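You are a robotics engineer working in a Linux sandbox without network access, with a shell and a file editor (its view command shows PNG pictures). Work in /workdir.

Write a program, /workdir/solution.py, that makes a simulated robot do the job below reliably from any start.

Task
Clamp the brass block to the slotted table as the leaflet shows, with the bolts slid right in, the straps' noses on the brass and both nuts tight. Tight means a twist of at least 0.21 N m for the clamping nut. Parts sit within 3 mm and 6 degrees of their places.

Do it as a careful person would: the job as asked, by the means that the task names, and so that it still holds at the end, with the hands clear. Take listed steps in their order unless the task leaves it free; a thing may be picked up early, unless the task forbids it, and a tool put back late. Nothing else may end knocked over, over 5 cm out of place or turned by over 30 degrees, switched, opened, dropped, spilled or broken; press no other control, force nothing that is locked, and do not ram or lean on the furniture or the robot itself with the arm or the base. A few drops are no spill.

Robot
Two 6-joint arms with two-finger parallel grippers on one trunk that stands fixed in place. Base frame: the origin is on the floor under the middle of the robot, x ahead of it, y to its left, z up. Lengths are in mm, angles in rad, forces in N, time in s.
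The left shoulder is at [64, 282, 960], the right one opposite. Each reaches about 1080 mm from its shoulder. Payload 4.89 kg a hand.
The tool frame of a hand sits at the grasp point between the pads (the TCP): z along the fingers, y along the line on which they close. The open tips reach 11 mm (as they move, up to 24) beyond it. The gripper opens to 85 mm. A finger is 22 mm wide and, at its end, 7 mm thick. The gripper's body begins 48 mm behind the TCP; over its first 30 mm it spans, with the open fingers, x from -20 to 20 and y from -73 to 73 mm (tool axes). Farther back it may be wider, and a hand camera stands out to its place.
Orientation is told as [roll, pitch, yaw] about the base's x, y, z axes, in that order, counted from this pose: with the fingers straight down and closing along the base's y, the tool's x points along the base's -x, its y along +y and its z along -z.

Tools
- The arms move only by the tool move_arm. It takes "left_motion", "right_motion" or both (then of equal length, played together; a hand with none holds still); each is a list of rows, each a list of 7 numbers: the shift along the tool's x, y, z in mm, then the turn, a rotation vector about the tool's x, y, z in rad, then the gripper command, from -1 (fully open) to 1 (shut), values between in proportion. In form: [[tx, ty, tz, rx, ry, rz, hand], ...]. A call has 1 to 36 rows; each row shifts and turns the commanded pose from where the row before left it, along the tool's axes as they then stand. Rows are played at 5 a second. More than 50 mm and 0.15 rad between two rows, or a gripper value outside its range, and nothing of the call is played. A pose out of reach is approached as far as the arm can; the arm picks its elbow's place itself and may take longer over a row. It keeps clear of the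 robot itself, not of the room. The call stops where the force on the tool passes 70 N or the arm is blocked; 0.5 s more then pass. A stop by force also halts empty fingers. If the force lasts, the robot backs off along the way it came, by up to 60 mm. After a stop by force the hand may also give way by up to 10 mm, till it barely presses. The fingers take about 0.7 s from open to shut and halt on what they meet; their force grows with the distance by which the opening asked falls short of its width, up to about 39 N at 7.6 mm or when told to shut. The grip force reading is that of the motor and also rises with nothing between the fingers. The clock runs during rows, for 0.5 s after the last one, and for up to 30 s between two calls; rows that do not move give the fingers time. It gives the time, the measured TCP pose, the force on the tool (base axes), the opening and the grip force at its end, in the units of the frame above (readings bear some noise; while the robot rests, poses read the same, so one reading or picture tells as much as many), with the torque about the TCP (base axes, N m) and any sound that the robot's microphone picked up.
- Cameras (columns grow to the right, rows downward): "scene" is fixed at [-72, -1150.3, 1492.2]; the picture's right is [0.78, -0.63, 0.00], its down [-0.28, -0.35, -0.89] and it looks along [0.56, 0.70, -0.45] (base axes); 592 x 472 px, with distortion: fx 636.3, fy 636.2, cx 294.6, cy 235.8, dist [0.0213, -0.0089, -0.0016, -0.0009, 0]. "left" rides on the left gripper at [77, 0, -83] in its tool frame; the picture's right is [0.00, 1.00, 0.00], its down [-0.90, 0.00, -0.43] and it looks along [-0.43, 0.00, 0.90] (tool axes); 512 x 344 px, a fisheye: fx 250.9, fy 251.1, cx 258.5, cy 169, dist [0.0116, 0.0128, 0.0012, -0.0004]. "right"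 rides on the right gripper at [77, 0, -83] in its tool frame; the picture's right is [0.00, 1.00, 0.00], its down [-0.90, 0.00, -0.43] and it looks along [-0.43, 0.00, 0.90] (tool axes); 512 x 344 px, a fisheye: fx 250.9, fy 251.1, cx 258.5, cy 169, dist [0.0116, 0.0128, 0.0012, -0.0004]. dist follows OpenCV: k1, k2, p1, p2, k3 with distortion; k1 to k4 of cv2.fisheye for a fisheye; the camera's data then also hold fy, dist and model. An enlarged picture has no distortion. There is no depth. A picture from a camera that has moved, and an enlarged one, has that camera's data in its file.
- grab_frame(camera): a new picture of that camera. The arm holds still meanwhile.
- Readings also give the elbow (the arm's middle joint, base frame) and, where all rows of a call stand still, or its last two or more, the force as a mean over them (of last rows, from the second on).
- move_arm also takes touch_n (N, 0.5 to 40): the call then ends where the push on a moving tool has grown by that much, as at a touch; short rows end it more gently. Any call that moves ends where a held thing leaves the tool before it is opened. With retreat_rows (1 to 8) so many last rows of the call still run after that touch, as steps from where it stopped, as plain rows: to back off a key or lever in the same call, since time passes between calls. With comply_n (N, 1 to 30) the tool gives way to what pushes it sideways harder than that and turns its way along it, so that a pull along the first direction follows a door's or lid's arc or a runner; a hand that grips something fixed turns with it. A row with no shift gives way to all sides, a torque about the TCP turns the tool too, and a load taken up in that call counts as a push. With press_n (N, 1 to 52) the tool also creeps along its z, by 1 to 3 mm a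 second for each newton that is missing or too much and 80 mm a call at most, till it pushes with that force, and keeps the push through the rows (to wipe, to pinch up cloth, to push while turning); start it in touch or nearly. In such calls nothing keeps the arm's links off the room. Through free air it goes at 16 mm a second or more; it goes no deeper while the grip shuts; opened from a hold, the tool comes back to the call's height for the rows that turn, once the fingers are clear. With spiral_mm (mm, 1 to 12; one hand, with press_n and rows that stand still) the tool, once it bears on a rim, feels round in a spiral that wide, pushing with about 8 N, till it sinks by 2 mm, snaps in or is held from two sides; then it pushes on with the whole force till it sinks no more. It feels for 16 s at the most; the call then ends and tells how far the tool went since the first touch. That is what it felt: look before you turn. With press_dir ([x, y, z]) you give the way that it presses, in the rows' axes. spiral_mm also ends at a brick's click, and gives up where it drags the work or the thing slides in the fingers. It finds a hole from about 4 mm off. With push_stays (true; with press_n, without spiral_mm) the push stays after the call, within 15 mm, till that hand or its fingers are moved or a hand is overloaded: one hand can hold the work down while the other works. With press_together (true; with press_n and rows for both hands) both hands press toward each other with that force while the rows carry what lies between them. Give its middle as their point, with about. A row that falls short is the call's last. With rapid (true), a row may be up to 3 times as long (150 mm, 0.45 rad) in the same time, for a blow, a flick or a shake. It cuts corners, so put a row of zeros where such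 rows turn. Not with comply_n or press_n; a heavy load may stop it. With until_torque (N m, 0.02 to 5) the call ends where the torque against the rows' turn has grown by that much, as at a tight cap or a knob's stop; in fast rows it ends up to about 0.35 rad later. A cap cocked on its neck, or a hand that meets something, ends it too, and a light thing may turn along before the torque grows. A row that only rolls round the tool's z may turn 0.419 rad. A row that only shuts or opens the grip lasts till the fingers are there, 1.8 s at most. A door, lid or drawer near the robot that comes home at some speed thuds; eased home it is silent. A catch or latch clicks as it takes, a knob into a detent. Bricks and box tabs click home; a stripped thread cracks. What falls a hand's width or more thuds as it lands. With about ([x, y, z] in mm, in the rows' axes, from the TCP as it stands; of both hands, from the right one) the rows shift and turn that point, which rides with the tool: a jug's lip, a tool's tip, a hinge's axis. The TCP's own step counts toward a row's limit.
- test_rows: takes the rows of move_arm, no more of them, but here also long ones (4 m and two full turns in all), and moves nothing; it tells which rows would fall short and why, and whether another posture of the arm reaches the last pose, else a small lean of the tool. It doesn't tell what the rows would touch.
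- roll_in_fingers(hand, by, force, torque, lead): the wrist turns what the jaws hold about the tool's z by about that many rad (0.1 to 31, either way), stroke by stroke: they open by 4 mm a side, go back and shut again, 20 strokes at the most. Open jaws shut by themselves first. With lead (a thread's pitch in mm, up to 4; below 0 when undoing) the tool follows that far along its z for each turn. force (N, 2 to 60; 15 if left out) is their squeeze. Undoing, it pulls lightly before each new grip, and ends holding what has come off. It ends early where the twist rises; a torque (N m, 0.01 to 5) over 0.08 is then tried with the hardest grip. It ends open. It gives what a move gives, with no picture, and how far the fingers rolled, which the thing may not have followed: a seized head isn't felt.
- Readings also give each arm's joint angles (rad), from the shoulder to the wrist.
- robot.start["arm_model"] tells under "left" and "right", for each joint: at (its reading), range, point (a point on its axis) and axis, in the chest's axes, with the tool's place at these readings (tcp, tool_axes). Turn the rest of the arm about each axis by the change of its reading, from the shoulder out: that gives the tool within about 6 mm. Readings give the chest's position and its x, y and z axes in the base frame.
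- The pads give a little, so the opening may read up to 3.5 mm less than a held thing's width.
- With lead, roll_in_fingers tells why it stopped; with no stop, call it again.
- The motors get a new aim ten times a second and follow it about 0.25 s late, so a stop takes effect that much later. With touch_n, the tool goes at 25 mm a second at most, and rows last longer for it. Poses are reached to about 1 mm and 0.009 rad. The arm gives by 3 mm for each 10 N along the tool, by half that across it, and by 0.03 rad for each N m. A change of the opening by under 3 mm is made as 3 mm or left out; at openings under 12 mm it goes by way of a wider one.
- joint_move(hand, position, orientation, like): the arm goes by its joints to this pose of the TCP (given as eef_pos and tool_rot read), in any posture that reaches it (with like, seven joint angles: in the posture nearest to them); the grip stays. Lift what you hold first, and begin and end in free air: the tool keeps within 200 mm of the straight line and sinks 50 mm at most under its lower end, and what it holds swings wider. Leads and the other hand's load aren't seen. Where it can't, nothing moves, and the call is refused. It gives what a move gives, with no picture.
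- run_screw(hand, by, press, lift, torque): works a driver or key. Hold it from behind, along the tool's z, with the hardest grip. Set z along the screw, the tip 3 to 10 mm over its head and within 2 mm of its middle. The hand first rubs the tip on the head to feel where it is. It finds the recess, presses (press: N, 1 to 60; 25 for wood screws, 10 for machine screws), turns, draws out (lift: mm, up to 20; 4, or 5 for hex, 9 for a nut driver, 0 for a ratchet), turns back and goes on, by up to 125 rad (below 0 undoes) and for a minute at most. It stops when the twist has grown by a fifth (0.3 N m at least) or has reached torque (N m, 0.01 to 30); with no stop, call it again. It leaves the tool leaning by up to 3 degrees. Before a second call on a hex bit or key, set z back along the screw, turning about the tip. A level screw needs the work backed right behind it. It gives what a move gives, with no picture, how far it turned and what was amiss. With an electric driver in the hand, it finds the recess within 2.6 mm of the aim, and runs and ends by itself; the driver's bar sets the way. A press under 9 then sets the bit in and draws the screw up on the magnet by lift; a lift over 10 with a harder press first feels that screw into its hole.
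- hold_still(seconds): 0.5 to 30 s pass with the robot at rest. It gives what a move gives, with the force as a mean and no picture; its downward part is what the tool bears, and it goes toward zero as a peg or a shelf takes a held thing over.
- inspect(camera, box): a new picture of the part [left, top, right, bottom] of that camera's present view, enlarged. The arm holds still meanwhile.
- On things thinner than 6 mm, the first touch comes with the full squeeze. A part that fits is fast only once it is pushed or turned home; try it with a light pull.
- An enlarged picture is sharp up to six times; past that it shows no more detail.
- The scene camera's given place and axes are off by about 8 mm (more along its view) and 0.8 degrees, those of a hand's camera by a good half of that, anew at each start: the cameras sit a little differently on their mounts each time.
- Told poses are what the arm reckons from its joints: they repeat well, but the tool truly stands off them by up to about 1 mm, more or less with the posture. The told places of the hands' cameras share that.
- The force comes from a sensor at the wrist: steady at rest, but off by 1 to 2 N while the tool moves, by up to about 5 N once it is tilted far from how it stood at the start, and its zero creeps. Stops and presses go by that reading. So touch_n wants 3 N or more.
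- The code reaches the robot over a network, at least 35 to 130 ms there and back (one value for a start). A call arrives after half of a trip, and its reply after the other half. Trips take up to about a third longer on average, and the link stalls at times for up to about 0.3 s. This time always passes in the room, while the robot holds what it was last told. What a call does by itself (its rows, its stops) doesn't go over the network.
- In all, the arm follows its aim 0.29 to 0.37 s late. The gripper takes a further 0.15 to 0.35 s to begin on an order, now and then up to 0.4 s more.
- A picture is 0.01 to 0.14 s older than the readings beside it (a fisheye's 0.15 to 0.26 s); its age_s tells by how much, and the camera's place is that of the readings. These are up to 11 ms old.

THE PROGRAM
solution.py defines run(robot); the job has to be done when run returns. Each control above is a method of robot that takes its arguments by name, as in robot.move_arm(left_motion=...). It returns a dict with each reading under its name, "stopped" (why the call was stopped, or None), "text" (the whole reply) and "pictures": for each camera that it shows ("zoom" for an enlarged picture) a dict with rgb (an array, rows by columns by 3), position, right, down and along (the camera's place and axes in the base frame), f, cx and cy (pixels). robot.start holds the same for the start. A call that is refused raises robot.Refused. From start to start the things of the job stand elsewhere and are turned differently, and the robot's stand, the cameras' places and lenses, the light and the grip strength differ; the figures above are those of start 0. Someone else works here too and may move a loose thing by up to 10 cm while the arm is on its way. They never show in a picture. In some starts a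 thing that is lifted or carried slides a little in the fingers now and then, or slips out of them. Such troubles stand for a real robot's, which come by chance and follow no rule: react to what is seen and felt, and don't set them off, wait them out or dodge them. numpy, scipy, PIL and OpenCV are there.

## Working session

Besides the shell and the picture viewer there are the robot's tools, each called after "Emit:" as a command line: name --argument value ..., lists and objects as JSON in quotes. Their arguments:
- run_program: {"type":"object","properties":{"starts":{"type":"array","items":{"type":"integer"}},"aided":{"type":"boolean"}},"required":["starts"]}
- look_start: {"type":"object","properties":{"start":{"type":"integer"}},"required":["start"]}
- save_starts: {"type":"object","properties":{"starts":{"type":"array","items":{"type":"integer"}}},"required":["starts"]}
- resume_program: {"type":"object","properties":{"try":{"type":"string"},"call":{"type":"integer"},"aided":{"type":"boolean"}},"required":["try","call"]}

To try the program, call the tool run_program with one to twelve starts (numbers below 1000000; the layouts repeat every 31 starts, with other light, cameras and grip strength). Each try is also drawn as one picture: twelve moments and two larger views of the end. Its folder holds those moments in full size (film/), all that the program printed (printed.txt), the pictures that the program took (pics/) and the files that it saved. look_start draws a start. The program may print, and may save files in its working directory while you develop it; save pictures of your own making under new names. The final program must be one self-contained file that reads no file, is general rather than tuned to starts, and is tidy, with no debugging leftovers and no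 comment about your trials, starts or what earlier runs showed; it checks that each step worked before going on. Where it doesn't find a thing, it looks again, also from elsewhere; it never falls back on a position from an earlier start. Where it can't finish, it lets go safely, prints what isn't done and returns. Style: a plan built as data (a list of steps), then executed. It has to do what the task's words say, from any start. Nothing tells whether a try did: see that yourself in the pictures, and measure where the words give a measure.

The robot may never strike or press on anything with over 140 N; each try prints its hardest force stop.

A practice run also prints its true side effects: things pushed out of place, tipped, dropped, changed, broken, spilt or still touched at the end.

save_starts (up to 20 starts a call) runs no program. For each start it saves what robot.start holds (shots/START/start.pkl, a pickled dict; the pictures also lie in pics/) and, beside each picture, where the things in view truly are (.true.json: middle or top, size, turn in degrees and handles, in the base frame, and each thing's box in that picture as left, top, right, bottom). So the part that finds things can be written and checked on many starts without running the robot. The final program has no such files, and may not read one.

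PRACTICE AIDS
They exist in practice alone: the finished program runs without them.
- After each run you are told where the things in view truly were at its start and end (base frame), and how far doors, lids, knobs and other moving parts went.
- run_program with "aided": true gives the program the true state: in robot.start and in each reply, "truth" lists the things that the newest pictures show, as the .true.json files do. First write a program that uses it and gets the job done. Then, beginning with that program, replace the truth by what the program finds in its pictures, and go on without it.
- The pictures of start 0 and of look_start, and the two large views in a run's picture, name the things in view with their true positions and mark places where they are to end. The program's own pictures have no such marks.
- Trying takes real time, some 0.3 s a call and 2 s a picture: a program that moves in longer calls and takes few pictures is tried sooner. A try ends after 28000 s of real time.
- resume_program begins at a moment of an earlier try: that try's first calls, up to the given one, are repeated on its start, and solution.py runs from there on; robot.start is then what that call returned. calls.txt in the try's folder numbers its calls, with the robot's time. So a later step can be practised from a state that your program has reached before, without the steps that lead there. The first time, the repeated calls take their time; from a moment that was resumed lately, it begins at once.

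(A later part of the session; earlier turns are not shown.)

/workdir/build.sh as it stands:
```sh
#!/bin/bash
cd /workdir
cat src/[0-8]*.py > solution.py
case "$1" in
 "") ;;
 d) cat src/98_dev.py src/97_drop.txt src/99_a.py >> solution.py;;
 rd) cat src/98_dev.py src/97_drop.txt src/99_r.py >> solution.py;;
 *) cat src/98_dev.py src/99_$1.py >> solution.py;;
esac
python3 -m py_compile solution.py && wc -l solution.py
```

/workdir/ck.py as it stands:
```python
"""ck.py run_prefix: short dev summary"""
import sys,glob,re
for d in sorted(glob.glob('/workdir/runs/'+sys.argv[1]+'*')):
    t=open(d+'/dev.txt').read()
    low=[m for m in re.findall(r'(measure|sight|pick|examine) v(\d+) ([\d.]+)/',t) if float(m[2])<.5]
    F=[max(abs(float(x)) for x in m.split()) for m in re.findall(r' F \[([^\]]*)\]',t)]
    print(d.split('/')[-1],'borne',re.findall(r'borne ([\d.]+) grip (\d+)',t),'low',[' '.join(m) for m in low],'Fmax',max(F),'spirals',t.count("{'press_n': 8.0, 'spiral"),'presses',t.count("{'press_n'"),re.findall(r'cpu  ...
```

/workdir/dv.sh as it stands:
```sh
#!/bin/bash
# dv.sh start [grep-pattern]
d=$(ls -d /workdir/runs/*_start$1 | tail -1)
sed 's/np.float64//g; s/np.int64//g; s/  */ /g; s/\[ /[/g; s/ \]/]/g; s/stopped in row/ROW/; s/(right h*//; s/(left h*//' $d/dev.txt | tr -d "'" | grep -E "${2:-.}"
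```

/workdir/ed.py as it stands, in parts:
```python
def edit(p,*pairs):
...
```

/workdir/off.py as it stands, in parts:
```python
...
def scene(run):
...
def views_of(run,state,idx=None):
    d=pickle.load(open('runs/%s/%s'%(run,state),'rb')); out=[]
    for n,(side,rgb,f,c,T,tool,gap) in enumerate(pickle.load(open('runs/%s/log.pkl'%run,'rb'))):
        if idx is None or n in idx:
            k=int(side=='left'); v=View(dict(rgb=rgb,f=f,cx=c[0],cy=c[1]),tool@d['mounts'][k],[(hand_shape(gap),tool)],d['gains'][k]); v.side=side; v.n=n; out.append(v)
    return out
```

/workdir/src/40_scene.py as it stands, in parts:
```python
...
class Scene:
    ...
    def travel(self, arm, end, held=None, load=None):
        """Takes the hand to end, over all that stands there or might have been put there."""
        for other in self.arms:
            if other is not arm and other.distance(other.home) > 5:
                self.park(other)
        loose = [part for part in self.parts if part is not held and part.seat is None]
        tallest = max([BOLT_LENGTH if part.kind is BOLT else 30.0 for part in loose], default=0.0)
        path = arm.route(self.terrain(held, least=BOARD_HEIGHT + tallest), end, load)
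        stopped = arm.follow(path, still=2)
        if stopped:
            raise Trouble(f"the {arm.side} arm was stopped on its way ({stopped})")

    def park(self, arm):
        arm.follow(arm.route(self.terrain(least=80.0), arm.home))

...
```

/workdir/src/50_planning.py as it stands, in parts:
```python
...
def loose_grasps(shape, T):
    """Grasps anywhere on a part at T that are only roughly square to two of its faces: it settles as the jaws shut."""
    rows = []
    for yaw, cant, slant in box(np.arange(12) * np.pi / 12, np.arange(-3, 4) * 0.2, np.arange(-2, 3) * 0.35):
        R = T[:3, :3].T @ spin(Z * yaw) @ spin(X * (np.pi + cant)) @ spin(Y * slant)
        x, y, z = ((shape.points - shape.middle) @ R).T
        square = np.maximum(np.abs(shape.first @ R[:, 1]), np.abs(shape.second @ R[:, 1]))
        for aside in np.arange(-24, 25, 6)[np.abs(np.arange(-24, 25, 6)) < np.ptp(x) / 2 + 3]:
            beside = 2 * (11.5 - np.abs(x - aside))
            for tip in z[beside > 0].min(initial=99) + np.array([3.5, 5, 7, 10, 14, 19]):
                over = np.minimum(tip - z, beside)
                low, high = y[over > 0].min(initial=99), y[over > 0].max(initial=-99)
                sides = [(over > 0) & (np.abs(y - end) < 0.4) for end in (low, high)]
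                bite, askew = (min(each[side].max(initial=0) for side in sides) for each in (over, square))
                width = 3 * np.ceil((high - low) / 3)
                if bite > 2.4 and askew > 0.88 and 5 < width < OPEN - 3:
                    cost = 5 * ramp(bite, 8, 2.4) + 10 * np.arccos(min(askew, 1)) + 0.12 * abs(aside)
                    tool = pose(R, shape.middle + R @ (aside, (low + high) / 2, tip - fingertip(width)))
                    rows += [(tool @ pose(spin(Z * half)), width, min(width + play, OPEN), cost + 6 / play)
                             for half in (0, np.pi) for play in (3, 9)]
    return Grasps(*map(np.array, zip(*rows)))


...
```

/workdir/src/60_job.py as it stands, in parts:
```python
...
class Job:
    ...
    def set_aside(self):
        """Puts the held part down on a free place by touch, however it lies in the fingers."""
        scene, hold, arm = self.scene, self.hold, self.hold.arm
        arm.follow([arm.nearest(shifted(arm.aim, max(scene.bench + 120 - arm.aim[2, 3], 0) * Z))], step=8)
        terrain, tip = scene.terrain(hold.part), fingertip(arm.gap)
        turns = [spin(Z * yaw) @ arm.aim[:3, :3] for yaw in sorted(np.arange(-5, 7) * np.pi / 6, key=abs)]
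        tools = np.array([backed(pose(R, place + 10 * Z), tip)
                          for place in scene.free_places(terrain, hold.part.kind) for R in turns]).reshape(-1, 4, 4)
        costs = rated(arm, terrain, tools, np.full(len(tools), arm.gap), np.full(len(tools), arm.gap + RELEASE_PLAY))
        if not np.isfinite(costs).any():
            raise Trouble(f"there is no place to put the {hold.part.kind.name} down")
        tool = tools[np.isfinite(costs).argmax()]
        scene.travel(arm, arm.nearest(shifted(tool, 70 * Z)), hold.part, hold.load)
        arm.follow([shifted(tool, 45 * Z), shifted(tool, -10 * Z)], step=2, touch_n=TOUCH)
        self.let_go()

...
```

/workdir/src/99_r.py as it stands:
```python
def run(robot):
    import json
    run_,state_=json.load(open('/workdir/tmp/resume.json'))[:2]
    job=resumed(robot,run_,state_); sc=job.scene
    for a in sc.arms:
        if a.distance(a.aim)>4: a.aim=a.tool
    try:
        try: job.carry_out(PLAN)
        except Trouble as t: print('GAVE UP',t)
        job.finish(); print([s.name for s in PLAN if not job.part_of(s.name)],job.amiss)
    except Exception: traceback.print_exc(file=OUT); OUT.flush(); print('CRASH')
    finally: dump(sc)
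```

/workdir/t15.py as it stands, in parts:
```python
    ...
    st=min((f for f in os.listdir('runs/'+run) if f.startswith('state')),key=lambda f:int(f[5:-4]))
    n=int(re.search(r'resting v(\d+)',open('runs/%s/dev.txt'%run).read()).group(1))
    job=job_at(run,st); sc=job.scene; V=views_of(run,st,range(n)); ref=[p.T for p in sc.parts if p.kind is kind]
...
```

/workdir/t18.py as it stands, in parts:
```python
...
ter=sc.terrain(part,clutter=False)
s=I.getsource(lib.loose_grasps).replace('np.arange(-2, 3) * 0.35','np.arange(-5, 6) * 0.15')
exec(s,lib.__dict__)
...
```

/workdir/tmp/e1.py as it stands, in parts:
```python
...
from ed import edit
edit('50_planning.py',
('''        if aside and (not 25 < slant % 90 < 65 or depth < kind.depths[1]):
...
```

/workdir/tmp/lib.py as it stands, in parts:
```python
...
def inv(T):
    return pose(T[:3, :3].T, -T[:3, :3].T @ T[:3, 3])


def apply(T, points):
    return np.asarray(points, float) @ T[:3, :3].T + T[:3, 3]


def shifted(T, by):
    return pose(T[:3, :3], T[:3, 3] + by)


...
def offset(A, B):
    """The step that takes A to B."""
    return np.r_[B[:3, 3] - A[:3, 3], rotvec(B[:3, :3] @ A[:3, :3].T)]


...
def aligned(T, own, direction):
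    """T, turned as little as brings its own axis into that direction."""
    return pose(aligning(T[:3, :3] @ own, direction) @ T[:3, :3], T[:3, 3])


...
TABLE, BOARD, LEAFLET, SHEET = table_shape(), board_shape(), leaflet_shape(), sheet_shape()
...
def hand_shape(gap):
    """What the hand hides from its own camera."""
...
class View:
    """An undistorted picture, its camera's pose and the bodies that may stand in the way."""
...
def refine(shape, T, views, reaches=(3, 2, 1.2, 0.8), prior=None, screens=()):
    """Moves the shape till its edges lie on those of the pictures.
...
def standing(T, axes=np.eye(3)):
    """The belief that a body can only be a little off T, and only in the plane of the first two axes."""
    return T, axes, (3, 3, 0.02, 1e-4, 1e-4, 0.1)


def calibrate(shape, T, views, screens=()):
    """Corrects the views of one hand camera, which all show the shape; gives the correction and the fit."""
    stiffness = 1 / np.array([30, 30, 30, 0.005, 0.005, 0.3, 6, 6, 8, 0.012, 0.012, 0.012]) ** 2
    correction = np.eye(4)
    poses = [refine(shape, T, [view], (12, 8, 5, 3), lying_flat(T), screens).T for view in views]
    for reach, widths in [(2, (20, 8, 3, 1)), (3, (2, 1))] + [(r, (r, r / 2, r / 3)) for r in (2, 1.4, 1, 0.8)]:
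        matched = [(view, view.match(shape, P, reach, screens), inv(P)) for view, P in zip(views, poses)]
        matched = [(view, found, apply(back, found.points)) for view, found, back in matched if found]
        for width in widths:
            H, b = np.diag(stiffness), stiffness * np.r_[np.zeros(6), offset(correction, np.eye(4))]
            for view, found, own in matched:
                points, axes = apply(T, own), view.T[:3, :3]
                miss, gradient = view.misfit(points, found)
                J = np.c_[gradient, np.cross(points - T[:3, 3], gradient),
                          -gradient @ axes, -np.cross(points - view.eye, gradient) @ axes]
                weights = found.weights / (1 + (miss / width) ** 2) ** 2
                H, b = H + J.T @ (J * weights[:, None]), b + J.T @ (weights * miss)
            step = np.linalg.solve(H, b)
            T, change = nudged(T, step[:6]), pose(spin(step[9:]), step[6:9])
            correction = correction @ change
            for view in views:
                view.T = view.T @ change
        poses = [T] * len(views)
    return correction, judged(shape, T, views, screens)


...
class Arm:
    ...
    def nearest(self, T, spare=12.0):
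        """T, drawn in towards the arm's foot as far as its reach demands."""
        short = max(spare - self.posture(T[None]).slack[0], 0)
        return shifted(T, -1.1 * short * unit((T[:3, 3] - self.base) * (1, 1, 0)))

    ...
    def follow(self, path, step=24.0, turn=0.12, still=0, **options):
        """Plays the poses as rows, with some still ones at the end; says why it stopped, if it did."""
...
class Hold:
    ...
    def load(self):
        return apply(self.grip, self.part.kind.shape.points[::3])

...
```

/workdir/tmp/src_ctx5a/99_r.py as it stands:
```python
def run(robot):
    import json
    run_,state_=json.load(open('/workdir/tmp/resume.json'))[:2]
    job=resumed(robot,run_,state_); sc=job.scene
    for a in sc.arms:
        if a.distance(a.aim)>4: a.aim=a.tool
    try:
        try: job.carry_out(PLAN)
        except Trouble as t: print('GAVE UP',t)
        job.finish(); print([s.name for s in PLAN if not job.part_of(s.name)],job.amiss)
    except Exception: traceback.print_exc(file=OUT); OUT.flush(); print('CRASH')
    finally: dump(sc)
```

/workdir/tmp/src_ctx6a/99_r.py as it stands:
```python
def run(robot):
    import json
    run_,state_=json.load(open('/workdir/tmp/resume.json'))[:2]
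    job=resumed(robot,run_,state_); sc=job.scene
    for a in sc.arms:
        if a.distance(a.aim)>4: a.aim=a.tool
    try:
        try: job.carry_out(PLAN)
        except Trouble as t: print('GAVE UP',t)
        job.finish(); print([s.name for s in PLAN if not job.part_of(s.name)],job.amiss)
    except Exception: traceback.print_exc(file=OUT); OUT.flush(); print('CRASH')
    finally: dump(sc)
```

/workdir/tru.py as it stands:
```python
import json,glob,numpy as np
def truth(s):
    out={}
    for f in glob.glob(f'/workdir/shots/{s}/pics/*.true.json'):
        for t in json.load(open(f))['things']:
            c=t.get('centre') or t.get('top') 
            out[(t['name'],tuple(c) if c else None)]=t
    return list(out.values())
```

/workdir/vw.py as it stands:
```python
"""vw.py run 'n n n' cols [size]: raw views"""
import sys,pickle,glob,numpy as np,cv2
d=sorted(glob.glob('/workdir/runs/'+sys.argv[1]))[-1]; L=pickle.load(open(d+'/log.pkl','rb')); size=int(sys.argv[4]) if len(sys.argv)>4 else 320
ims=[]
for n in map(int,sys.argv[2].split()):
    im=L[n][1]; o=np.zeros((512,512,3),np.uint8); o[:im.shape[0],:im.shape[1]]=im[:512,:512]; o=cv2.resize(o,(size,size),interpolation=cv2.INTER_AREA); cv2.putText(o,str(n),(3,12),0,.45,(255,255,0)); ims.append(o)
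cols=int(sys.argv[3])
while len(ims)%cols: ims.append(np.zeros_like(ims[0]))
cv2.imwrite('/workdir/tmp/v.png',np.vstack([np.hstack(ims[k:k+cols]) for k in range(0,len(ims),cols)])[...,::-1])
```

```bash
cd /workdir; python3 - <<'E'
from ed import edit
edit('50_planning.py',('np.arange(-2, 3) * 0.35','np.arange(-5, 6) * 0.15'))
edit('40_scene.py',('''        loose = [part for part in self.parts if part is not held and part.seat is None]
''','''        if load is not None and self.under_leaflet(arm, load):
            self.lift_out(arm, load)
        loose = [part for part in self.parts if part is not held and part.seat is None]
'''),
('''    def park(self, arm):''','''    def under_leaflet(self, arm, load):
        """How far the load has to be drawn from the leaflet to be well clear of its edge."""
        return max(16 - apply(inv(self.leaflet) @ arm.aim, load)[:, 1].min(), 0)

    def lift_out(self, arm, load):
        """Lifts the load over all the parts, and draws it out from under the leaflet."""
        raised = arm.nearest(shifted(arm.aim, max(self.bench + 120 - arm.aim[2, 3], 0) * Z))
        arm.follow([raised, shifted(raised, self.under_leaflet(arm, load) * self.leaflet[:3, 1])], step=8)

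    def park(self, arm):'''))
edit('60_job.py',('''        arm.follow([arm.nearest(shifted(arm.aim, max(scene.bench + 120 - arm.aim[2, 3], 0) * Z))], step=8)
''','''        scene.lift_out(arm, hold.load)
'''))
E
echo '["033_start31","state183.pkl"]' > tmp/resume.json; ./build.sh r
```

```text
2181 solution.py
```

Emit:
save_starts --starts '[31]'

```text
shots/31: start.pkl, pics/000_scene.true.json, pics/000_right.true.json, pics/000_left.true.json
```

Emit:
resume_program --try "033_start31" --call 183

```text
start 31: the program ran to its end; ended at 2126 s after 873 calls; force stops 0; side effects: none; picture: runs/035_start31/film.png
truly, at the start (base frame, mm): slotted table middle [800.0, -187.0, 797.0], turned -87.0 degrees; nest plate middle [797.0, 267.0, 796.0], turned 127.0 degrees; brass block middle [704.0, 296.0, 794.0], turned 180.0 degrees; slot bolt middle [807.0, 81.0, 818.0], turned -90.0 degrees; heel block middle [884.0, 136.0, 803.0], turned 81.0 degrees; strap clamp middle [772.0, 170.0, 794.0], turned 90.0 degrees; slot bolt middle [811.0, -6.0, 818.0], turned -85.0 degrees; heel block middle [866.0, 15.0, 805.0], turned -90.0 degrees; strap clamp middle [842.0, 161.0, 794.0], turned -90.0 degrees; clamping nut middle [692.0, 110.0, 786.0], turned -43.0 degrees; clamping nut middle [691.0, -42.0, 786.0], turned -28.0 degrees; leaflet middle [798.0, -555.0, 913.0], turned -90.0 degrees; digital scale tare button middle [959.0, -280.0, 799.0], slid to -0.0 (shut 0.0, open 2.0); steel gear middle [980.0, -365.0, 789.0], turned -90.0 degrees; large screwdriver middle [794.0, 592.0, 792.0], turned -112.0 degrees; job card middle [955.0, -485.0, 781.0], turned -96.0 degrees
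truly, at the end (base frame, mm): slotted table middle [800.0, -187.0, 797.0], turned -87.0 degrees; nest plate middle [800.0, -187.0, 813.0], turned 93.0 degrees; brass block middle [800.0, -187.0, 824.0], turned -87.0 degrees; slot bolt middle [802.0, -238.0, 824.0], turned 93.0 degrees; heel block middle [803.0, -269.0, 817.0], turned -88.0 degrees; strap clamp middle [803.0, -242.0, 836.0], turned -87.0 degrees; slot bolt middle [797.0, -136.0, 824.0], turned -86.0 degrees; heel block middle [796.0, -105.0, 817.0], turned 92.0 degrees; strap clamp middle [797.0, -132.0, 836.0], turned 94.0 degrees; clamping nut middle [802.0, -238.0, 847.0], turned -158.0 degrees; clamping nut middle [797.0, -137.0, 847.0], turned -89.0 degrees; leaflet middle [798.0, -555.0, 913.0], turned -90.0 degrees; large screwdriver middle [794.0, 592.0, 792.0], turned -112.0 degrees
truly, parts that move: digital scale tare button slides from 0 (shut) to 2 (open) mm: -0 at the start, -0 to -0 on the way, -0 at the end; drill lever turns from 0 (shut) to 72 (open) degrees: -0 at the start, -0 to -0 on the way, -0 at the end; drill switch turns from 0 (shut) to 24 (open) degrees: 0 at the start, 0 to 0 on the way, 0 at the end; table clamp screw turns from 0 (shut) to 360 (open) degrees: 0 at the start, 0 to 0 on the way, 0 at the end
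Trying again to lay the brass in the nest: the left arm was stopped on its way (stopped in row 9 (left hand): the held thing left the tool; the commanded pose is now the measured one).
Trying again to lay the brass in the nest: the brass block is not where it was.
[] []
```

```bash
cd /workdir; ./dv.sh 31 '^(==|!!| from_| any| study| found| borne|cpu| measure \[| lower)' | head -40 | cut -c1-170; python3 ck.py 035
```

```text
== slide the second bolt in call 0 t 381.6
 found 0 v0-5 9s sl-
 found 0 v0-5 8s sl-
 study slot v6 [0.54, 0.56, 0.63] 6s OK [815.4 -347.3 789.2] [1. -0. -0.08] 
 study slot v10 [0.68, 0.68] 2s OK [815.7 -347.3 789.] [1. -0.01 -0.08] 
 from_rest None
 from_rest None
 anyhow (7.3, right, stage, False, slant 128, 24, 33)
== slide the second bolt in call 59 t 526.0
 study slot v15 [0.73, 0.68] 2s OK [788.8 27.8 796.7] [0.99 0. -0.14] 
 from_rest (15.1, right, stage, [753. 57. 801.] up -0.1, slant 120, 7, 21)
 measure [31.51 0.13 2.95]
 lower over -0.01
== slide the second bolt in call 90 t 597.6
 study slot v21 [0.67, 0.77] 2s OK [768.1 82.5 796.7] [0.99 0. -0.14] 
 from_rest (9.3, left, stage, [768. 82. 789.] up 1.0, slant 45, 7, 21)
 measure [15.5 0.16 38.83]
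 lower over -0.30
== slide the second bolt in call 121 t 676.5
 study slot v27 [0.73] 1s OK [769.3 81.8 818.5] [-0. -0. 1.] 
 from_rest (1.2, right, final, [802. -237. 794.] up 1.0, slant 15, 7, 21)
 measure [7.14 0.17 40.39]
 lower over 0.09
== set the nest plate on the pins call 153 t 745.1
 study nest v33 [0.92] 1s OK [796.3 266.4 796.1] [-0. -0. 1.] 
 from_rest (5.5, left, final, [800. -187. 806.] up 1.0, slant 23, 54, 68)
 measure [2.65 0.09 24.43]
 lower over -0.05
== lay the brass in the nest call 182 t 806.9
 study brass v39 [0.88] 1s OK [703.2 295.9 793.2] [0.2 -0. 0.98] 
 from_rest (6.6, left, final, [799. -187. 824.] up 1.0, slant 23, 44, 58)
!! TROUBLE the left arm was stopped on its way (ROW 9 and): the held thing left the tool; the commanded pose is now the measured one) call 198
== lay the brass in the nest call 225 t 905.0
 study brass v48 [0.02, 0.03, 0.02] 6s NO [783.6 45. 790.3] 
!! TROUBLE the brass block is not where it was call 237
== lay the brass in the nest call 238 t 933.8
 found 0 v52-54 2s br-
 found 0 v55-60 4s br718,230
 found 0 v55-60 0s 
 study brass v61 [0.77] 1s OK [719.8 231.2 795.9] [-0. -0. 1.] 
035_start31 borne [('0.30', '35'), ('0.31', '35')] low [] Fmax 16.5 spirals 0 presses 0 ['144'] 
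```

```bash
cd /workdir; python3 - <<'E'
p='src/97_drop.txt'; s=open(p).read()
s=s.replace("rng.uniform(.1,.95)","rng.uniform(*CFG.get('frac',(.1,.95)))").replace("(12+rng.uniform(0,15))*Z","rng.uniform(*CFG.get('up',(12,27)))*Z").replace("rng.uniform(.2,1.0)","rng.uniform(*CFG.get('tilt',(.2,1.0)))")
open(p,'w').write(s)
E
echo '{"seed":2,"times":1,"noscrew":true,"frac":[0.75,1.05],"up":[0,3],"tilt":[0.0,0.25],"p":{"cl":0.6,"st":0.6,"he":0.6,"br":0.5,"ne":0.5,"sl":0.5}}' > tmp/drop.json; ./build.sh d
```

```text
2201 solution.py
```

Emit:
run_program --starts '[32,34,38]' --aided true

```text
start 32: the program ran to its end; ended at 2066 s after 1022 calls; force stops 0; side effects: none; picture: runs/036_start32/film.png
truly, at the start (base frame, mm): slotted table middle [830.0, -209.0, 797.0], turned 60.0 degrees; nest plate middle [917.0, 291.0, 796.0], turned 17.0 degrees; brass block middle [760.0, 257.0, 796.0], turned -61.0 degrees; slot bolt middle [836.0, 76.0, 818.0], turned -88.0 degrees; heel block middle [916.0, 122.0, 803.0], turned 118.0 degrees; strap clamp middle [798.0, 163.0, 794.0], turned 92.0 degrees; slot bolt middle [839.0, 10.0, 818.0], turned -88.0 degrees; heel block middle [877.0, -45.0, 796.0], turned 5.0 degrees; strap clamp middle [868.0, 156.0, 794.0], turned -88.0 degrees; clamping nut middle [739.0, 68.0, 792.0], turned 43.0 degrees; clamping nut middle [761.0, -33.0, 795.0], turned -21.0 degrees; clamp set board middle [834.0, 138.0, 787.0], turned -88.0 degrees; large screwdriver middle [844.0, 592.0, 792.0], turned -112.0 degrees; t-handle key middle [895.0, 534.0, 784.0], turned -35.0 degrees; aluminium bar middle [1045.0, 289.0, 791.0], turned 87.0 degrees; brass bar middle [1045.0, 246.0, 791.0], turned 86.0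 degrees
truly, at the end (base frame, mm): slotted table middle [830.0, -209.0, 797.0], turned 60.0 degrees; nest plate middle [830.0, -209.0, 813.0], turned 60.0 degrees; brass block middle [830.0, -209.0, 824.0], turned 60.0 degrees; slot bolt middle [856.0, -165.0, 824.0], turned -120.0 degrees; heel block middle [871.0, -138.0, 817.0], turned 60.0 degrees; strap clamp middle [858.0, -162.0, 836.0], turned 61.0 degrees; slot bolt middle [805.0, -253.0, 823.0], turned -121.0 degrees; heel block middle [788.0, -279.0, 817.0], turned 60.0 degrees; strap clamp middle [803.0, -257.0, 836.0], turned -119.0 degrees; clamping nut middle [856.0, -166.0, 855.0], turned -89.0 degrees; clamping nut middle [805.0, -253.0, 854.0], turned -48.0 degrees; leaflet middle [850.0, -575.0, 913.0], turned -90.0 degrees
truly, parts that move: drill lever turns from 0 (shut) to 72 (open) degrees: -0 at the start, -0 to -0 on the way, -0 at the end; digital scale tare button slides from 0 (shut) to 2 (open) mm: -0 at the start, -0 to -0 on the way, -0 at the end; drill switch turns from 0 (shut) to 24 (open) degrees: 0 at the start, 0 to 0 on the way, 0 at the end; table clamp screw turns from 0 (shut) to 360 (open) degrees: 0 at the start, 0 to 0 on the way, 0 at the end
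Trying again to slide the first bolt in: dev drop.
Trying again to slide the second bolt in: dev drop.
Trying again to set the nest plate on the pins: something is in the way of setting the nest plate down.
Trying again to set the nest plate on the pins: the nest plate is no longer where it was.
Trying again to set the nest plate on the pins: the nest plate is not where it was.
Trying again to stand the first heel block at its marks: dev drop.
Trying again to stand the second heel block at its marks: dev drop.
Trying again to lay the first strap on: dev drop.
Trying again to lay the second strap on: dev drop.
Trying again to screw the second nut tight: dev drop.
The brass block is clamped.

start 34: the program ran to its end; ended at 1367 s after 493 calls; force stops 0; side effects: none; picture: runs/036_start34/film.png
truly, at the start (base frame, mm): slotted table middle [916.0, -195.0, 797.0], turned -91.0 degrees; nest plate middle [966.0, 301.0, 796.0], turned -65.0 degrees; brass block middle [807.0, 318.0, 794.0], turned -96.0 degrees; slot bolt middle [883.0, 73.0, 818.0], turned -90.0 degrees; heel block middle [922.0, 93.0, 804.0], turned 77.0 degrees; strap clamp middle [848.0, 162.0, 794.0], turned 90.0 degrees; slot bolt middle [878.0, -26.0, 818.0], turned -10.0 degrees; heel block middle [975.0, -54.0, 790.0], turned -102.0 degrees; strap clamp middle [918.0, 153.0, 794.0], turned -90.0 degrees; clamping nut middle [837.0, 54.0, 795.0], turned 140.0 degrees; clamping nut middle [825.0, -20.0, 795.0], turned 170.0 degrees; leaflet middle [890.0, -570.0, 913.0], turned -90.0 degrees
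truly, at the end (base frame, mm): slotted table middle [916.0, -195.0, 797.0], turned -91.0 degrees; nest plate middle [912.0, -183.0, 833.0], turned 80.0 degrees; brass block middle [807.0, 318.0, 794.0], turned -96.0 degrees; slot bolt middle [917.0, -144.0, 824.0], turned -91.0 degrees; heel block middle [922.0, 93.0, 804.0], turned 77.0 degrees; strap clamp middle [848.0, 162.0, 794.0], turned 90.0 degrees; slot bolt middle [914.0, -245.0, 824.0], turned -91.0 degrees; heel block middle [975.0, -54.0, 790.0], turned -102.0 degrees; strap clamp middle [918.0, 153.0, 794.0], turned -90.0 degrees; clamping nut middle [837.0, 54.0, 795.0], turned 140.0 degrees; clamping nut middle [825.0, -21.0, 795.0], turned 170.0 degrees
truly, parts that move: digital scale tare button slides from 0 (shut) to 2 (open) mm: -0 at the start, -0 to -0 on the way, -0 at the end; drill switch turns from 0 (shut) to 24 (open) degrees: 0 at the start, 0 to 0 on the way, 0 at the end; drill lever turns from 0 (shut) to 72 (open) degrees: -0 at the start, -0 to -0 on the way, -0 at the end; table clamp screw turns from 0 (shut) to 360 (open) degrees: 0 at the start, 0 to 0 on the way, 0 at the end
Trying again to set the nest plate on the pins: dev drop.
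Trying again to slide the second bolt in: the slot bolt is not where it was.
Trying again to slide the second bolt in: no slot bolt is to be seen.
Giving up: no slot bolt is to be seen.
Not done: slide the second bolt in; set the nest plate on the pins; lay the brass in the nest; stand the first heel block at its marks; stand the second heel block at its marks; lay the first strap on; lay the second strap on; screw the first nut tight; screw the second nut tight.

start 38: the program ran to its end; ended at 2130 s after 1039 calls; force stops 0; side effects: none; picture: runs/036_start38/film.png
truly, at the start (base frame, mm): slotted table middle [805.0, -358.0, 797.0], turned -86.0 degrees; nest plate middle [924.0, 146.0, 796.0], turned 89.0 degrees; brass block middle [745.0, 146.0, 795.0], turned 70.0 degrees; slot bolt middle [845.0, -36.0, 818.0], turned -90.0 degrees; heel block middle [905.0, -35.0, 805.0], turned -90.0 degrees; strap clamp middle [810.0, 53.0, 794.0], turned 90.0 degrees; slot bolt middle [845.0, -102.0, 818.0], turned -90.0 degrees; heel block middle [872.0, -169.0, 795.0], turned 12.0 degrees; strap clamp middle [880.0, 44.0, 794.0], turned -90.0 degrees; clamping nut middle [785.0, -36.0, 795.0], turned -90.0 degrees; clamping nut middle [785.0, -102.0, 795.0], turned -90.0 degrees; large screwdriver middle [844.0, 442.0, 792.0], turned -112.0 degrees; clamp set board middle [845.0, 26.0, 787.0], turned -90.0 degrees; t-handle key middle [895.0, 384.0, 784.0], turned -35.0 degrees; tailstock handwheel middle [826.0, 562.0, 883.0], turned to -0.0 degrees (shut 0.0, open 360.0); small screwdriver middle [839.0, 506.0, 786.0], turned -128.0 degrees
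truly, at the end (base frame, mm): slotted table middle [805.0, -358.0, 797.0], turned -86.0 degrees; nest plate middle [805.0, -357.0, 813.0], turned 94.0 degrees; brass block middle [805.0, -358.0, 824.0], turned -86.0 degrees; slot bolt middle [809.0, -409.0, 824.0], turned 94.0 degrees; heel block middle [811.0, -438.0, 817.0], turned -86.0 degrees; strap clamp middle [809.0, -412.0, 836.0], turned -85.0 degrees; slot bolt middle [801.0, -306.0, 824.0], turned -86.0 degrees; heel block middle [799.0, -276.0, 817.0], turned 94.0 degrees; strap clamp middle [801.0, -301.0, 836.0], turned 95.0 degrees; clamping nut middle [809.0, -408.0, 855.0], turned -118.0 degrees; clamping nut middle [801.0, -306.0, 854.0], turned -95.0 degrees; feed handwheel middle [762.0, 579.0, 815.0], turned to 0.0 degrees (shut 0.0, open 360.0); tailstock handwheel middle [826.0, 562.0, 883.0], turned to -0.0 degrees (shut 0.0, open 360.0); cross slide handwheel middle [684.0, 703.0, 827.0], turned to -0.0 degrees (shut 0.0, open 360.0); large screwdriver middle [844.0, 442.0, 792.0], turned -112.0 degrees; swarf tangle middle [780.0, 648.0, 829.0], turned -90.0 degrees
truly, parts that move: tailstock handwheel turns from 0 (shut) to 360 (open) degrees: -0 at the start, -0 to -0 on the way, -0 at the end; feed handwheel turns from 0 (shut) to 360 (open) degrees: 0 at the start, 0 to 0 on the way, 0 at the end; cross slide handwheel turns from 0 (shut) to 360 (open) degrees: -0 at the start, -0 to -0 on the way, -0 at the end; digital scale tare button slides from 0 (shut) to 2 (open) mm: -0 at the start, -0 to -0 on the way, -0 at the end; table clamp screw turns from 0 (shut) to 360 (open) degrees: 0 at the start, 0 to 0 on the way, 0 at the end
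Trying again to set the nest plate on the pins: the left arm was stopped on its way (stopped in row 25 (left hand): the held thing left the tool; the commanded pose is now the measured one).
Trying again to set the nest plate on the pins: the nest plate is not where it was.
Trying again to set the nest plate on the pins: dev drop.
Trying again to stand the second heel block at its marks: dev drop.
Trying again to lay the first strap on: dev drop.
Trying again to lay the first strap on: the right arm was stopped on its way (stopped in row 5 (right hand): the held thing left the tool; the commanded pose is now the measured one).
Trying again to lay the second strap on: something is in the way of setting the strap clamp down.
Trying again to lay the second strap on: the strap clamp has slid too far in the fingers.
Trying again to screw the first nut tight: the clamping nut does not sit right.
The brass block is clamped.
```

```bash
cd /workdir; python3 ck.py 036; ./dv.sh 34 '^(==|!!| from_| any| study| found| review| lower| examine)' | sed -n '/== set the nest/,$p' | cut -c1-150 | head -50; echo; ./dv.sh 32 | grep -B14 -A3 "in the way of" | cut -c1-170
```

```text
036_start32 borne [] low ['pick 77 0.14', 'measure 150 0.43', 'examine 199 0.28', 'examine 228 0.31'] Fmax 4.0 spirals 0 presses 0 ['267'] 
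036_start34 borne [] low [] Fmax 4.6 spirals 0 presses 0 ['537'] 
036_start38 borne [] low ['measure 75 0.37', 'examine 210 0.25', 'examine 216 0.24', 'examine 225 0.36'] Fmax 5.7 spirals 0 presses 0 ['207'] 
== set the nest plate on the pins call 126 t 270.7
 study nest v30 [0.93] 2s OK [965.3 301.4 797.6] [-0. -0. 1.] true [1. -0. -2.]
 from_rest (4.4, left, stage, [814. -90. 781.] up 1.0, slant 15, 54, 68)
 lower over -1.19
== set the nest plate on the pins call 153 t 335.5
 study nest v34 [0.93] 1s OK [814.7 -90.6 788.6] [0. 0. 1.] true [-1. -0. -2.]
 from_rest (0.8, right, final, [916. -195. 807.] up 1.0, slant 0, 54, 68)
!! DEVDROP nest plate [906. -185. 872.]
!! TROUBLE dev drop call 177
 review v37 0.72/0.48 at [916.65 -194.58 807.46] moved [0.18 0.14 -0.] [0. 0. -0.03]
 review v38 0.68/0.46 at [916.56 -194.65 807.46] moved [0.09 0.06 0.] [0. -0. -0.03]
 review v39 0.69/0.29 at [916.78 -195.37 807.46] moved [0.31 -0.66 -0.] [-0. 0. -0.09]
 review v40 0.73/0.19 at [916.45 -195.08 807.46] moved [-0.01 -0.36 -0.] [0. 0. 0.01]
 review v41 0.76/0.30 at [916.66 -194.86 807.46] moved [0.19 -0.14 0.] [-0. 0. 0.07]
 review v42 0.71/0.04 at [916.47 -194.83 807.46] moved [0. -0.11 -0.] [0. 0. -0.02]
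 review v37 0.68/0.47 at [915.16 -244.85 795.76] moved [-0.23 -0.41 -0.] [0. -0. 0.23]
 review v37 0.33/0.19 at [916.75 -144.44 795.76] moved [0.1 0.55 -0.] [0. 0. -0.2]
== slide the second bolt in call 195 t 423.3
 study slot v43 [None, None] 0s NO [916.7 -145. 825.3] true [0. 1. -1.]
!! TROUBLE the slot bolt is not where it was call 207
== slide the second bolt in call 207 t 443.9
 found 0 v47-49 1s ne-
 study slot v50 [None, None] 0s NO [917. -145.2 825.4] true [0. 1. -1.]
 study slot v54 [0.2, 0.18, 0.19] 6s NO [1031.8 1.8 790.9] true [-115. -146. 33.]
 found 0 v57-62 11s ne- sl-
 found 0 v57-62 11s ne- sl-
 study slot v63 [0.18, 0.14, 0.18] 6s NO [1070.4 399.1 789.3] true [-153. -543. 35.]
 found 0 v67-72 11s ne- sl-
 found 0 v73-81 9s ne- sl-
 study slot v82 [0.2, 0.18, 0.18] 6s NO [1025.5 7.6 788.6] true [-108. -152. 35.]
 study slot v85 [0.15, 0.16, 0.2] 6s NO [1046.2 143.8 809.8] true [-129. -288. 14.]
 found 0 v88-96 10s ne- sl-
 found 0 v88-96 9s ne- sl-
!! TROUBLE no slot bolt is to be seen call 363
== slide the second bolt in call 363 t 907.0
 found 0 v97-99 8s ne- sl-
 found 0 v100-105 11s ne- sl-
 found 0 v100-105 11s ne- sl-
 found 0 v106-111 9s ne- sl-
 found 0 v112-120 8s ne- sl-
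 found 0 v121-129 12s ne- sl-
 found 0 v121-129 11s ne- sl-
 study slot v130 [0.15, 0.16, 0.17] 6s NO [1070.4 396.3 791.] true [-153. -540. 33.]
 study slot v134 [0.17, 0.16, 0.16] 6s NO [1034. 122.2 787.2] true [-117. -266. 37.]

 from_rest (3.2, left, stage, [766. -104. 781.] up 1.0, slant 8, 54, 68)
 pick v67 0.90/0.77 at [917.26 291.55 789.77] moved [0.06 0.26 0.02] [0.01 0. -0.07]
 #292 l 3 miss [0.48 1.4 -0.46] [5 0 4] z 844.7 F [-0.2 -0.1 0.7] gap 68.5
 #293 l 3 miss [0.67 1.4 -0.09] [-3 2 2] z 844.8 F [-0.3 0.6 1.] gap 68.5
 #294 l 11 {touch_n: 5.0} miss [-0.2 -0.54 -0.4] [-8 2 -3] z 812.3 F [0.1 0.2 1.4] gap 68.5
 #295 l 1 miss [-0.2 -0.44 -0.3] [-6 1 -2] z 812.4 F [0. 0. 1.1] gap 53.9
 measure v68 0.88/0.73 at [765.42 -103.98 832.28] moved [0.04 0.19 0.11] [0.12 -0.29 0.11]
 measure [0.54 0.29 22.64]
 #300 l 11 {touch_n: 6.0} miss [-0.49 0.04 1.64] [-1 -5 1] z 811.9 F [-0.5 0.2 -0.2] gap 53.9
 #301 l 4 miss [-0.49 0.04 1.44] [-1 -5 1] z 811.7 F [-0.2 0. -0.1] gap 53.9
 #302 l 3 miss [-0.99 0.17 1.57] [-2 2 3] z 810.4 F [0.2 0.1 -0.4] gap 53.9
 #303 l 3 miss [-0.88 -0.29 2.01] [-2 1 -4] z 810.7 F [-1.7 0.6 1.7] gap 53.9
 #304 l 7 {touch_n: 4.0} ROW 4  miss [0.51 -0.46 -0.03] [0 0 -5] z 809.9 F [-0.4 0.6 -0.1] gap 53.9
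 lower over 6.64
!! TROUBLE something is in the way of setting the nest plate down call 304
 #307 l 36 {touch_n: 4.0} miss [2.85 -0.15 1.61] [-1 0 -6] z 821.3 F [-0.1 0.8 -0.1] gap 53.9
 #308 l 5 {touch_n: 4.0} ROW 4  miss [2.85 -0.05 0.06] [-1 0 -6] z 818.5 F [-1.3 0.7 1.2] gap 53.9
 #309 l 1 miss [2.85 -0.05 0.06] [-1 0 -6] z 818.5 F [-0.2 0.8 0.7] gap 60.8
```

```bash
cd /workdir; ./dv.sh 32 '^(==|!!| from_| any| study| found| pick| lower)' | sed -n '/== set the nest/,/== lay the brass/p' | cut -c1-150;  ./dv.sh 38 | grep -v review | grep -B12 -A16 "in the way of" | cut -c1-170; python3 vw.py 036_start32 '68 75 77' 3 400; cp tmp/v.png tmp/v1.png;  python3 vw.py 036_start34 '38 47 48' 3 400; python3 -c "
import cv2,numpy as np
cv2.imwrite('tmp/v.png',np.vstack([cv2.imread('tmp/v1.png'),cv2.imread('tmp/v.png')]))"
```

```text
== set the nest plate on the pins call 280 t 584.1
 study nest v65 [0.94] 2s OK [917.2 291.3 796.8] [0. -0. 1.] true [-0. -0. -1.]
 from_rest (3.2, left, stage, [766. -104. 781.] up 1.0, slant 8, 54, 68)
 pick v67 0.90/0.77 at [917.26 291.55 789.77] moved [0.06 0.26 0.02] [0.01 0. -0.07]
 lower over 6.64
!! TROUBLE something is in the way of setting the nest plate down call 304
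== set the nest plate on the pins call 331 t 703.0
 study nest v75 [0.77] 1s OK [820. 39.8 796.8] [0. 0. 1.] true [-0. -1. -1.]
 from_rest (0.5, right, final, [830. -209. 807.] up 1.0, slant 0, 54, 68)
 pick v77 0.14/0.03 at [818.33 38.35 789.74] moved [-1.7 -1.47 0.] [-0. -0. 0.18]
!! TROUBLE the nest plate is no longer where it was call 340
== set the nest plate on the pins call 341 t 724.9
 study nest v78 [0.11, 0.09, 0.11] 9s NO [820. 39.8 796.8] true [-2. 42. -1.]
!! TROUBLE the nest plate is not where it was call 353
== set the nest plate on the pins call 354 t 752.5
 found 0 v82-84 1s ne818,82
 study nest v85 [0.91] 1s OK [818.5 83.1 796.8] [0. 0. 1.] true [-0. -1. -1.]
 study nest v87 [0.93] 1s OK [818.6 83. 796.8] [0. 0. 1.] true [-1. -1. -1.]
 from_rest (0.8, right, final, [830. -209. 807.] up 1.0, slant 8, 54, 68)
 pick v89 0.85/0.68 at [818.78 82.9 789.78] moved [0.2 -0.11 0.03] [-0.01 -0. 0.08]
 lower over 0.49
== lay the brass in the nest call 399 t 833.3
 #801 l 3 miss [0.01 -0.65 -0.8] [7 3 -4] z 850.9 F [0.4 -1.2 -0.3] gap 38.3
 #802 l 11 {touch_n: 5.0} miss [-0.76 0.13 -0.11] [2 0 4] z 827.9 F [0.2 -1.2 0.8] gap 38.3
 #803 l 1 miss [-0.86 0.03 -0.11] [-2 -7 4] z 827.9 F [0.6 -1.3 1.2] gap 23.9
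 measure v181 0.69/0.47 at [816.87 46.22 838.12] moved [-0.23 0.11 -0.15] [-0.33 -0.19 0.01]
 measure [18.17 0.03 17.25]
 from_hand (5.0, left, stage, [818. 46. 788.] up 1.0, slant 45, 24, 30)
 #808 l 11 {touch_n: 6.0} miss [-0.07 -0.6 0.32] [-2 -5 7] z 820.5 F [3.5 -2.8 1.5] gap 23.9
 #809 l 4 miss [-0.07 -0.5 0.42] [-2 -5 7] z 820.6 F [3. -3.1 1.8] gap 23.9
 #810 l 3 miss [0.16 -0.3 0.75] [-1 -1 4] z 820.5 F [3.2 -2.9 1.5] gap 23.9
 #811 l 3 miss [-0.11 -1.09 0.67] [-4 -6 9] z 820.1 F [3.7 -3.8 0.7] gap 23.9
 #812 l 7 {touch_n: 4.0} ROW 4  miss [0.13 -1. 0.01] [-3 -4 6] z 818.5 F [3.7 -3.7 2.5] gap 23.9
 lower over 5.32
!! TROUBLE something is in the way of setting the strap clamp down call 812
 #815 l 36 {touch_n: 4.0} ROW 36 miss [-0.33 -0.9 -0.03] [-3 -4 -3] z 818.5 F [3.8 -3. 1.6] gap 23.9
 #816 l 1 miss [-0.33 -0.9 -0.03] [-3 -4 6] z 818.5 F [3.4 -3.1 2.4] gap 30.4
== lay the second strap on call 838 t 1728.9
 resting v188 0.35/0.31 at [805.72 147.24 788.13] moved [-0.11 0.03 0.] [-0. -0. -0.12]
 study strap v188 [0.83] 1s OK [808. 143.4 793.] [-0. 0. 1.] true [0. -0. 1.]
 from_rest (4.5, left, stage, [810. 132. 788.] up 1.0, slant 0, 24, 38)
 pick v190 0.71/0.43 at [806.6 146.12 788.14] moved [0.89 -1.12 0.] [-0. -0. 0.15]
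 #850 l 3 miss [-0.1 0.22 0.05] [-2 2 0] z 846.0 F [0.3 -0.9 0.4] gap 38.3
 #851 l 3 miss [-0.26 -0.17 0.02] [0 1 4] z 845.9 F [0.7 -0.4 0.5] gap 38.3
 #852 l 11 {touch_n: 5.0} miss [-0.25 -0.39 0.07] [3 -1 4] z 814.0 F [0. -0.4 1.4] gap 38.3
 #853 l 1 miss [-0.25 -0.39 0.17] [3 -1 4] z 814.1 F [0.4 -0.3 1.5] gap 23.9
 measure v191 0.60/0.46 at [810.52 131.7 837.66] moved [-0.02 0.14 0.07] [1. -1.73 -0.18]
 measure [8.63 0.21 23.11]
 from_hand None
!! TROUBLE the strap clamp has slid too far in the fingers call 857
 #860 l 36 {touch_n: 4.0} miss [0.4 -0.6 -0.75] [6 -3 0] z 821.1 F [0.4 -0.4 0.] gap 23.9
```

View /workdir/tmp/v.png

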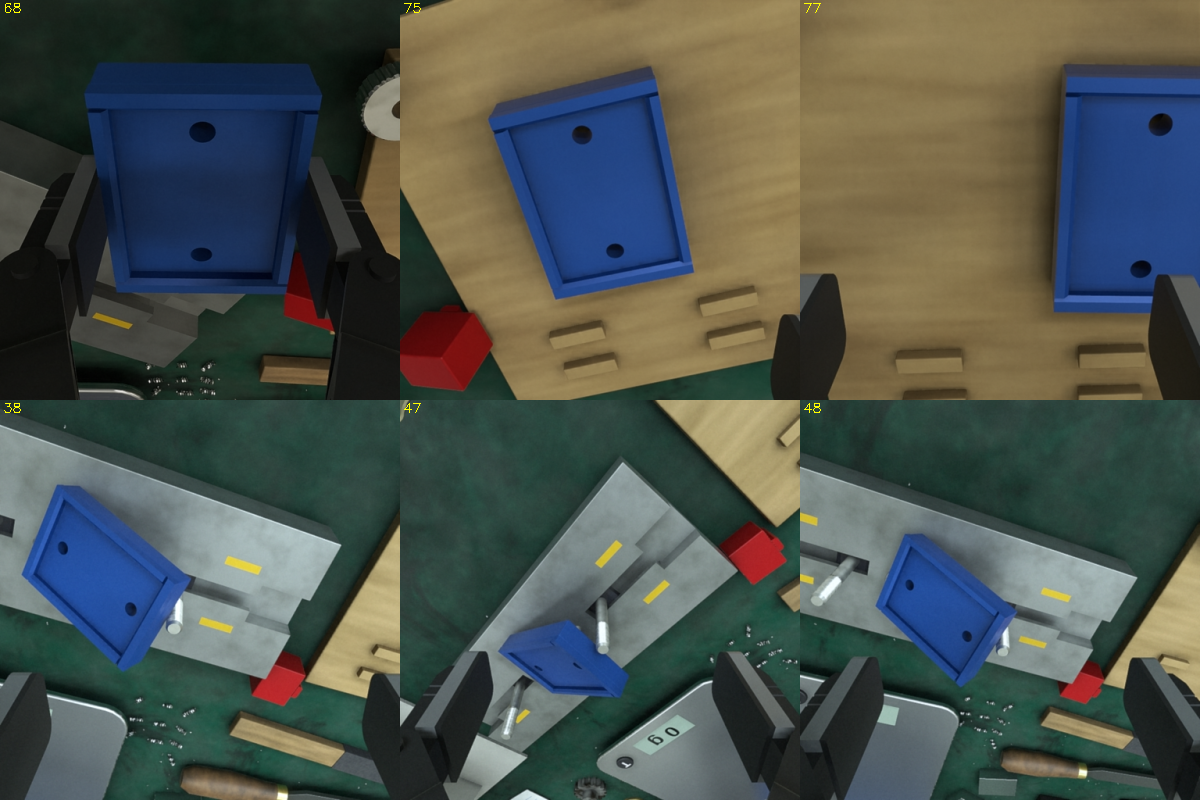

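```bash
cd /workdir; cat > t19.py <<'E'
from off import *
import lib,inspect as I,re
s=I.getsource(lib.calibrate).replace('def calibrate(shape, T, views, screens=())','def cal2(shape, T, views, screens=(),sz=30)').replace('[30, 30, 30,','[30, 30, sz,')
exec(s,lib.__dict__)
for run in sys.argv[1:]:
    L=pickle.load(open('runs/%s/log.pkl'%run,'rb')); d=pickle.load(open('runs/%s/scene.pkl'%run,'rb')); txt=open('runs/%s/dev.txt'%run).read()
    sides=[l[0] for l in L]; nl=sides.index('left'); nr=sides.index('right',nl)
    mk=lambda k,T=None:View(dict(rgb=L[k][1],f=L[k][2],cx=L[k][3][0],cy=L[k][3][1]),L[k][4] if T is None else T,[(hand_shape(L[k][6]),L[k][5])])
    later=[int(m) for m in re.findall(r'(?:review|sight) v(\d+)',txt)]; later=sorted({k for k in later if sides[k]=='right'})
    out=[]
    for sz in (30,1e-3):
        T=d['table'].copy(); T[2,3]=806
        corr,fit=lib.cal2(TABLE,T,[mk(k) for k in range(nl)],[(LEAFLET,d['leaflet'])],sz)
        mount=inv(L[0][5])@L[0][4]@corr; Tt=aligned(fit.T,Z,Z)
        fits=[refine(TABLE,Tt,[mk(k,L[k][5]@mount)],(4,2.5,1.5,.8),standing(Tt)) for k in later]
        off=np.array([offset(Tt,f.T)[:2] for f in fits])
        B=d['board'].copy(); B[2,3]=789
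        c2,f2=lib.cal2(BOARD,B,[mk(k) for k in range(nl,nr)],[(LEAFLET,d['leaflet'])],sz)
        print(run,sz,'tz %.1f sc %.3f'%(fit.T[2,3],fit.score),'mount',mount[:3,3].round(1),'later sc %.3f rms %.2f max %.2f'%(np.mean([f.score for f in fits]),np.sqrt((off**2).sum(1).mean()),np.linalg.norm(off,axis=1).max()),'| board z %.1f sc %.3f'%(f2.T[2,3],f2.score))
E
python3 t19.py 032_start36 032_start44 033_start48 036_start34 036_start38 032_start46 033_start49 033_start45
```

```text
032_start36 30 tz 804.0 sc 0.850 mount [ 74.7   0.4 -82. ] later sc 0.608 rms 0.29 max 0.53 | board z 789.0 sc 0.750
032_start36 0.001 tz 806.0 sc 0.791 mount [ 74.4   0.6 -84.2] later sc 0.610 rms 0.39 max 0.63 | board z 789.0 sc 0.750
032_start44 30 tz 805.5 sc 0.870 mount [ 69.8   0.  -76.9] later sc 0.616 rms 0.53 max 1.55 | board z 789.2 sc 0.699
032_start44 0.001 tz 806.0 sc 0.869 mount [ 69.8   0.  -77.4] later sc 0.615 rms 0.29 max 0.71 | board z 789.0 sc 0.699
033_start48 30 tz 804.9 sc 0.856 mount [ 74.4  -0.3 -78.6] later sc 0.685 rms 0.29 max 0.60 | board z 789.2 sc 0.762
033_start48 0.001 tz 806.0 sc 0.832 mount [ 74.6  -0.4 -79.6] later sc 0.683 rms 0.33 max 0.96 | board z 789.0 sc 0.762
036_start34 30 tz 807.5 sc 0.838 mount [ 75.6  -2.4 -86.6] later sc 0.739 rms 0.28 max 0.53 | board z 788.0 sc 0.756
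036_start34 0.001 tz 806.0 sc 0.816 mount [ 75.7  -2.4 -85.2] later sc 0.739 rms 0.30 max 0.49 | board z 789.0 sc 0.755
036_start38 30 tz 805.1 sc 0.818 mount [ 78.3  -2.7 -77.9] later sc 0.663 rms 0.33 max 0.83 | board z 789.2 sc 0.711
036_start38 0.001 tz 806.0 sc 0.809 mount [ 78.4  -2.7 -78.6] later sc 0.662 rms 0.33 max 0.88 | board z 789.0 sc 0.711
032_start46 30 tz 806.2 sc 0.876 mount [ 81.4  -2.8 -89.5] later sc 0.673 rms 0.35 max 0.60 | board z 788.2 sc 0.760
032_start46 0.001 tz 806.0 sc 0.877 mount [ 81.4  -2.8 -89.3] later sc 0.673 rms 0.33 max 0.59 | board z 789.0 sc 0.755
033_start49 30 tz 805.2 sc 0.853 mount [ 79.    0.3 -86.1] later sc 0.662 rms 0.45 max 0.85 | board z 788.3 sc 0.809
033_start49 0.001 tz 806.0 sc 0.843 mount [ 79.1   0.3 -86.9] later sc 0.663 rms 0.45 max 0.85 | board z 789.0 sc 0.808
033_start45 30 tz 806.2 sc 0.873 mount [ 74.5  -5.  -85.8] later sc 0.615 rms 0.33 max 0.59 | board z 788.8 sc 0.781
033_start45 0.001 tz 806.0 sc 0.873 mount [ 74.5  -5.  -85.5] later sc 0.615 rms 0.32 max 0.54 | board z 789.0 sc 0.779
```

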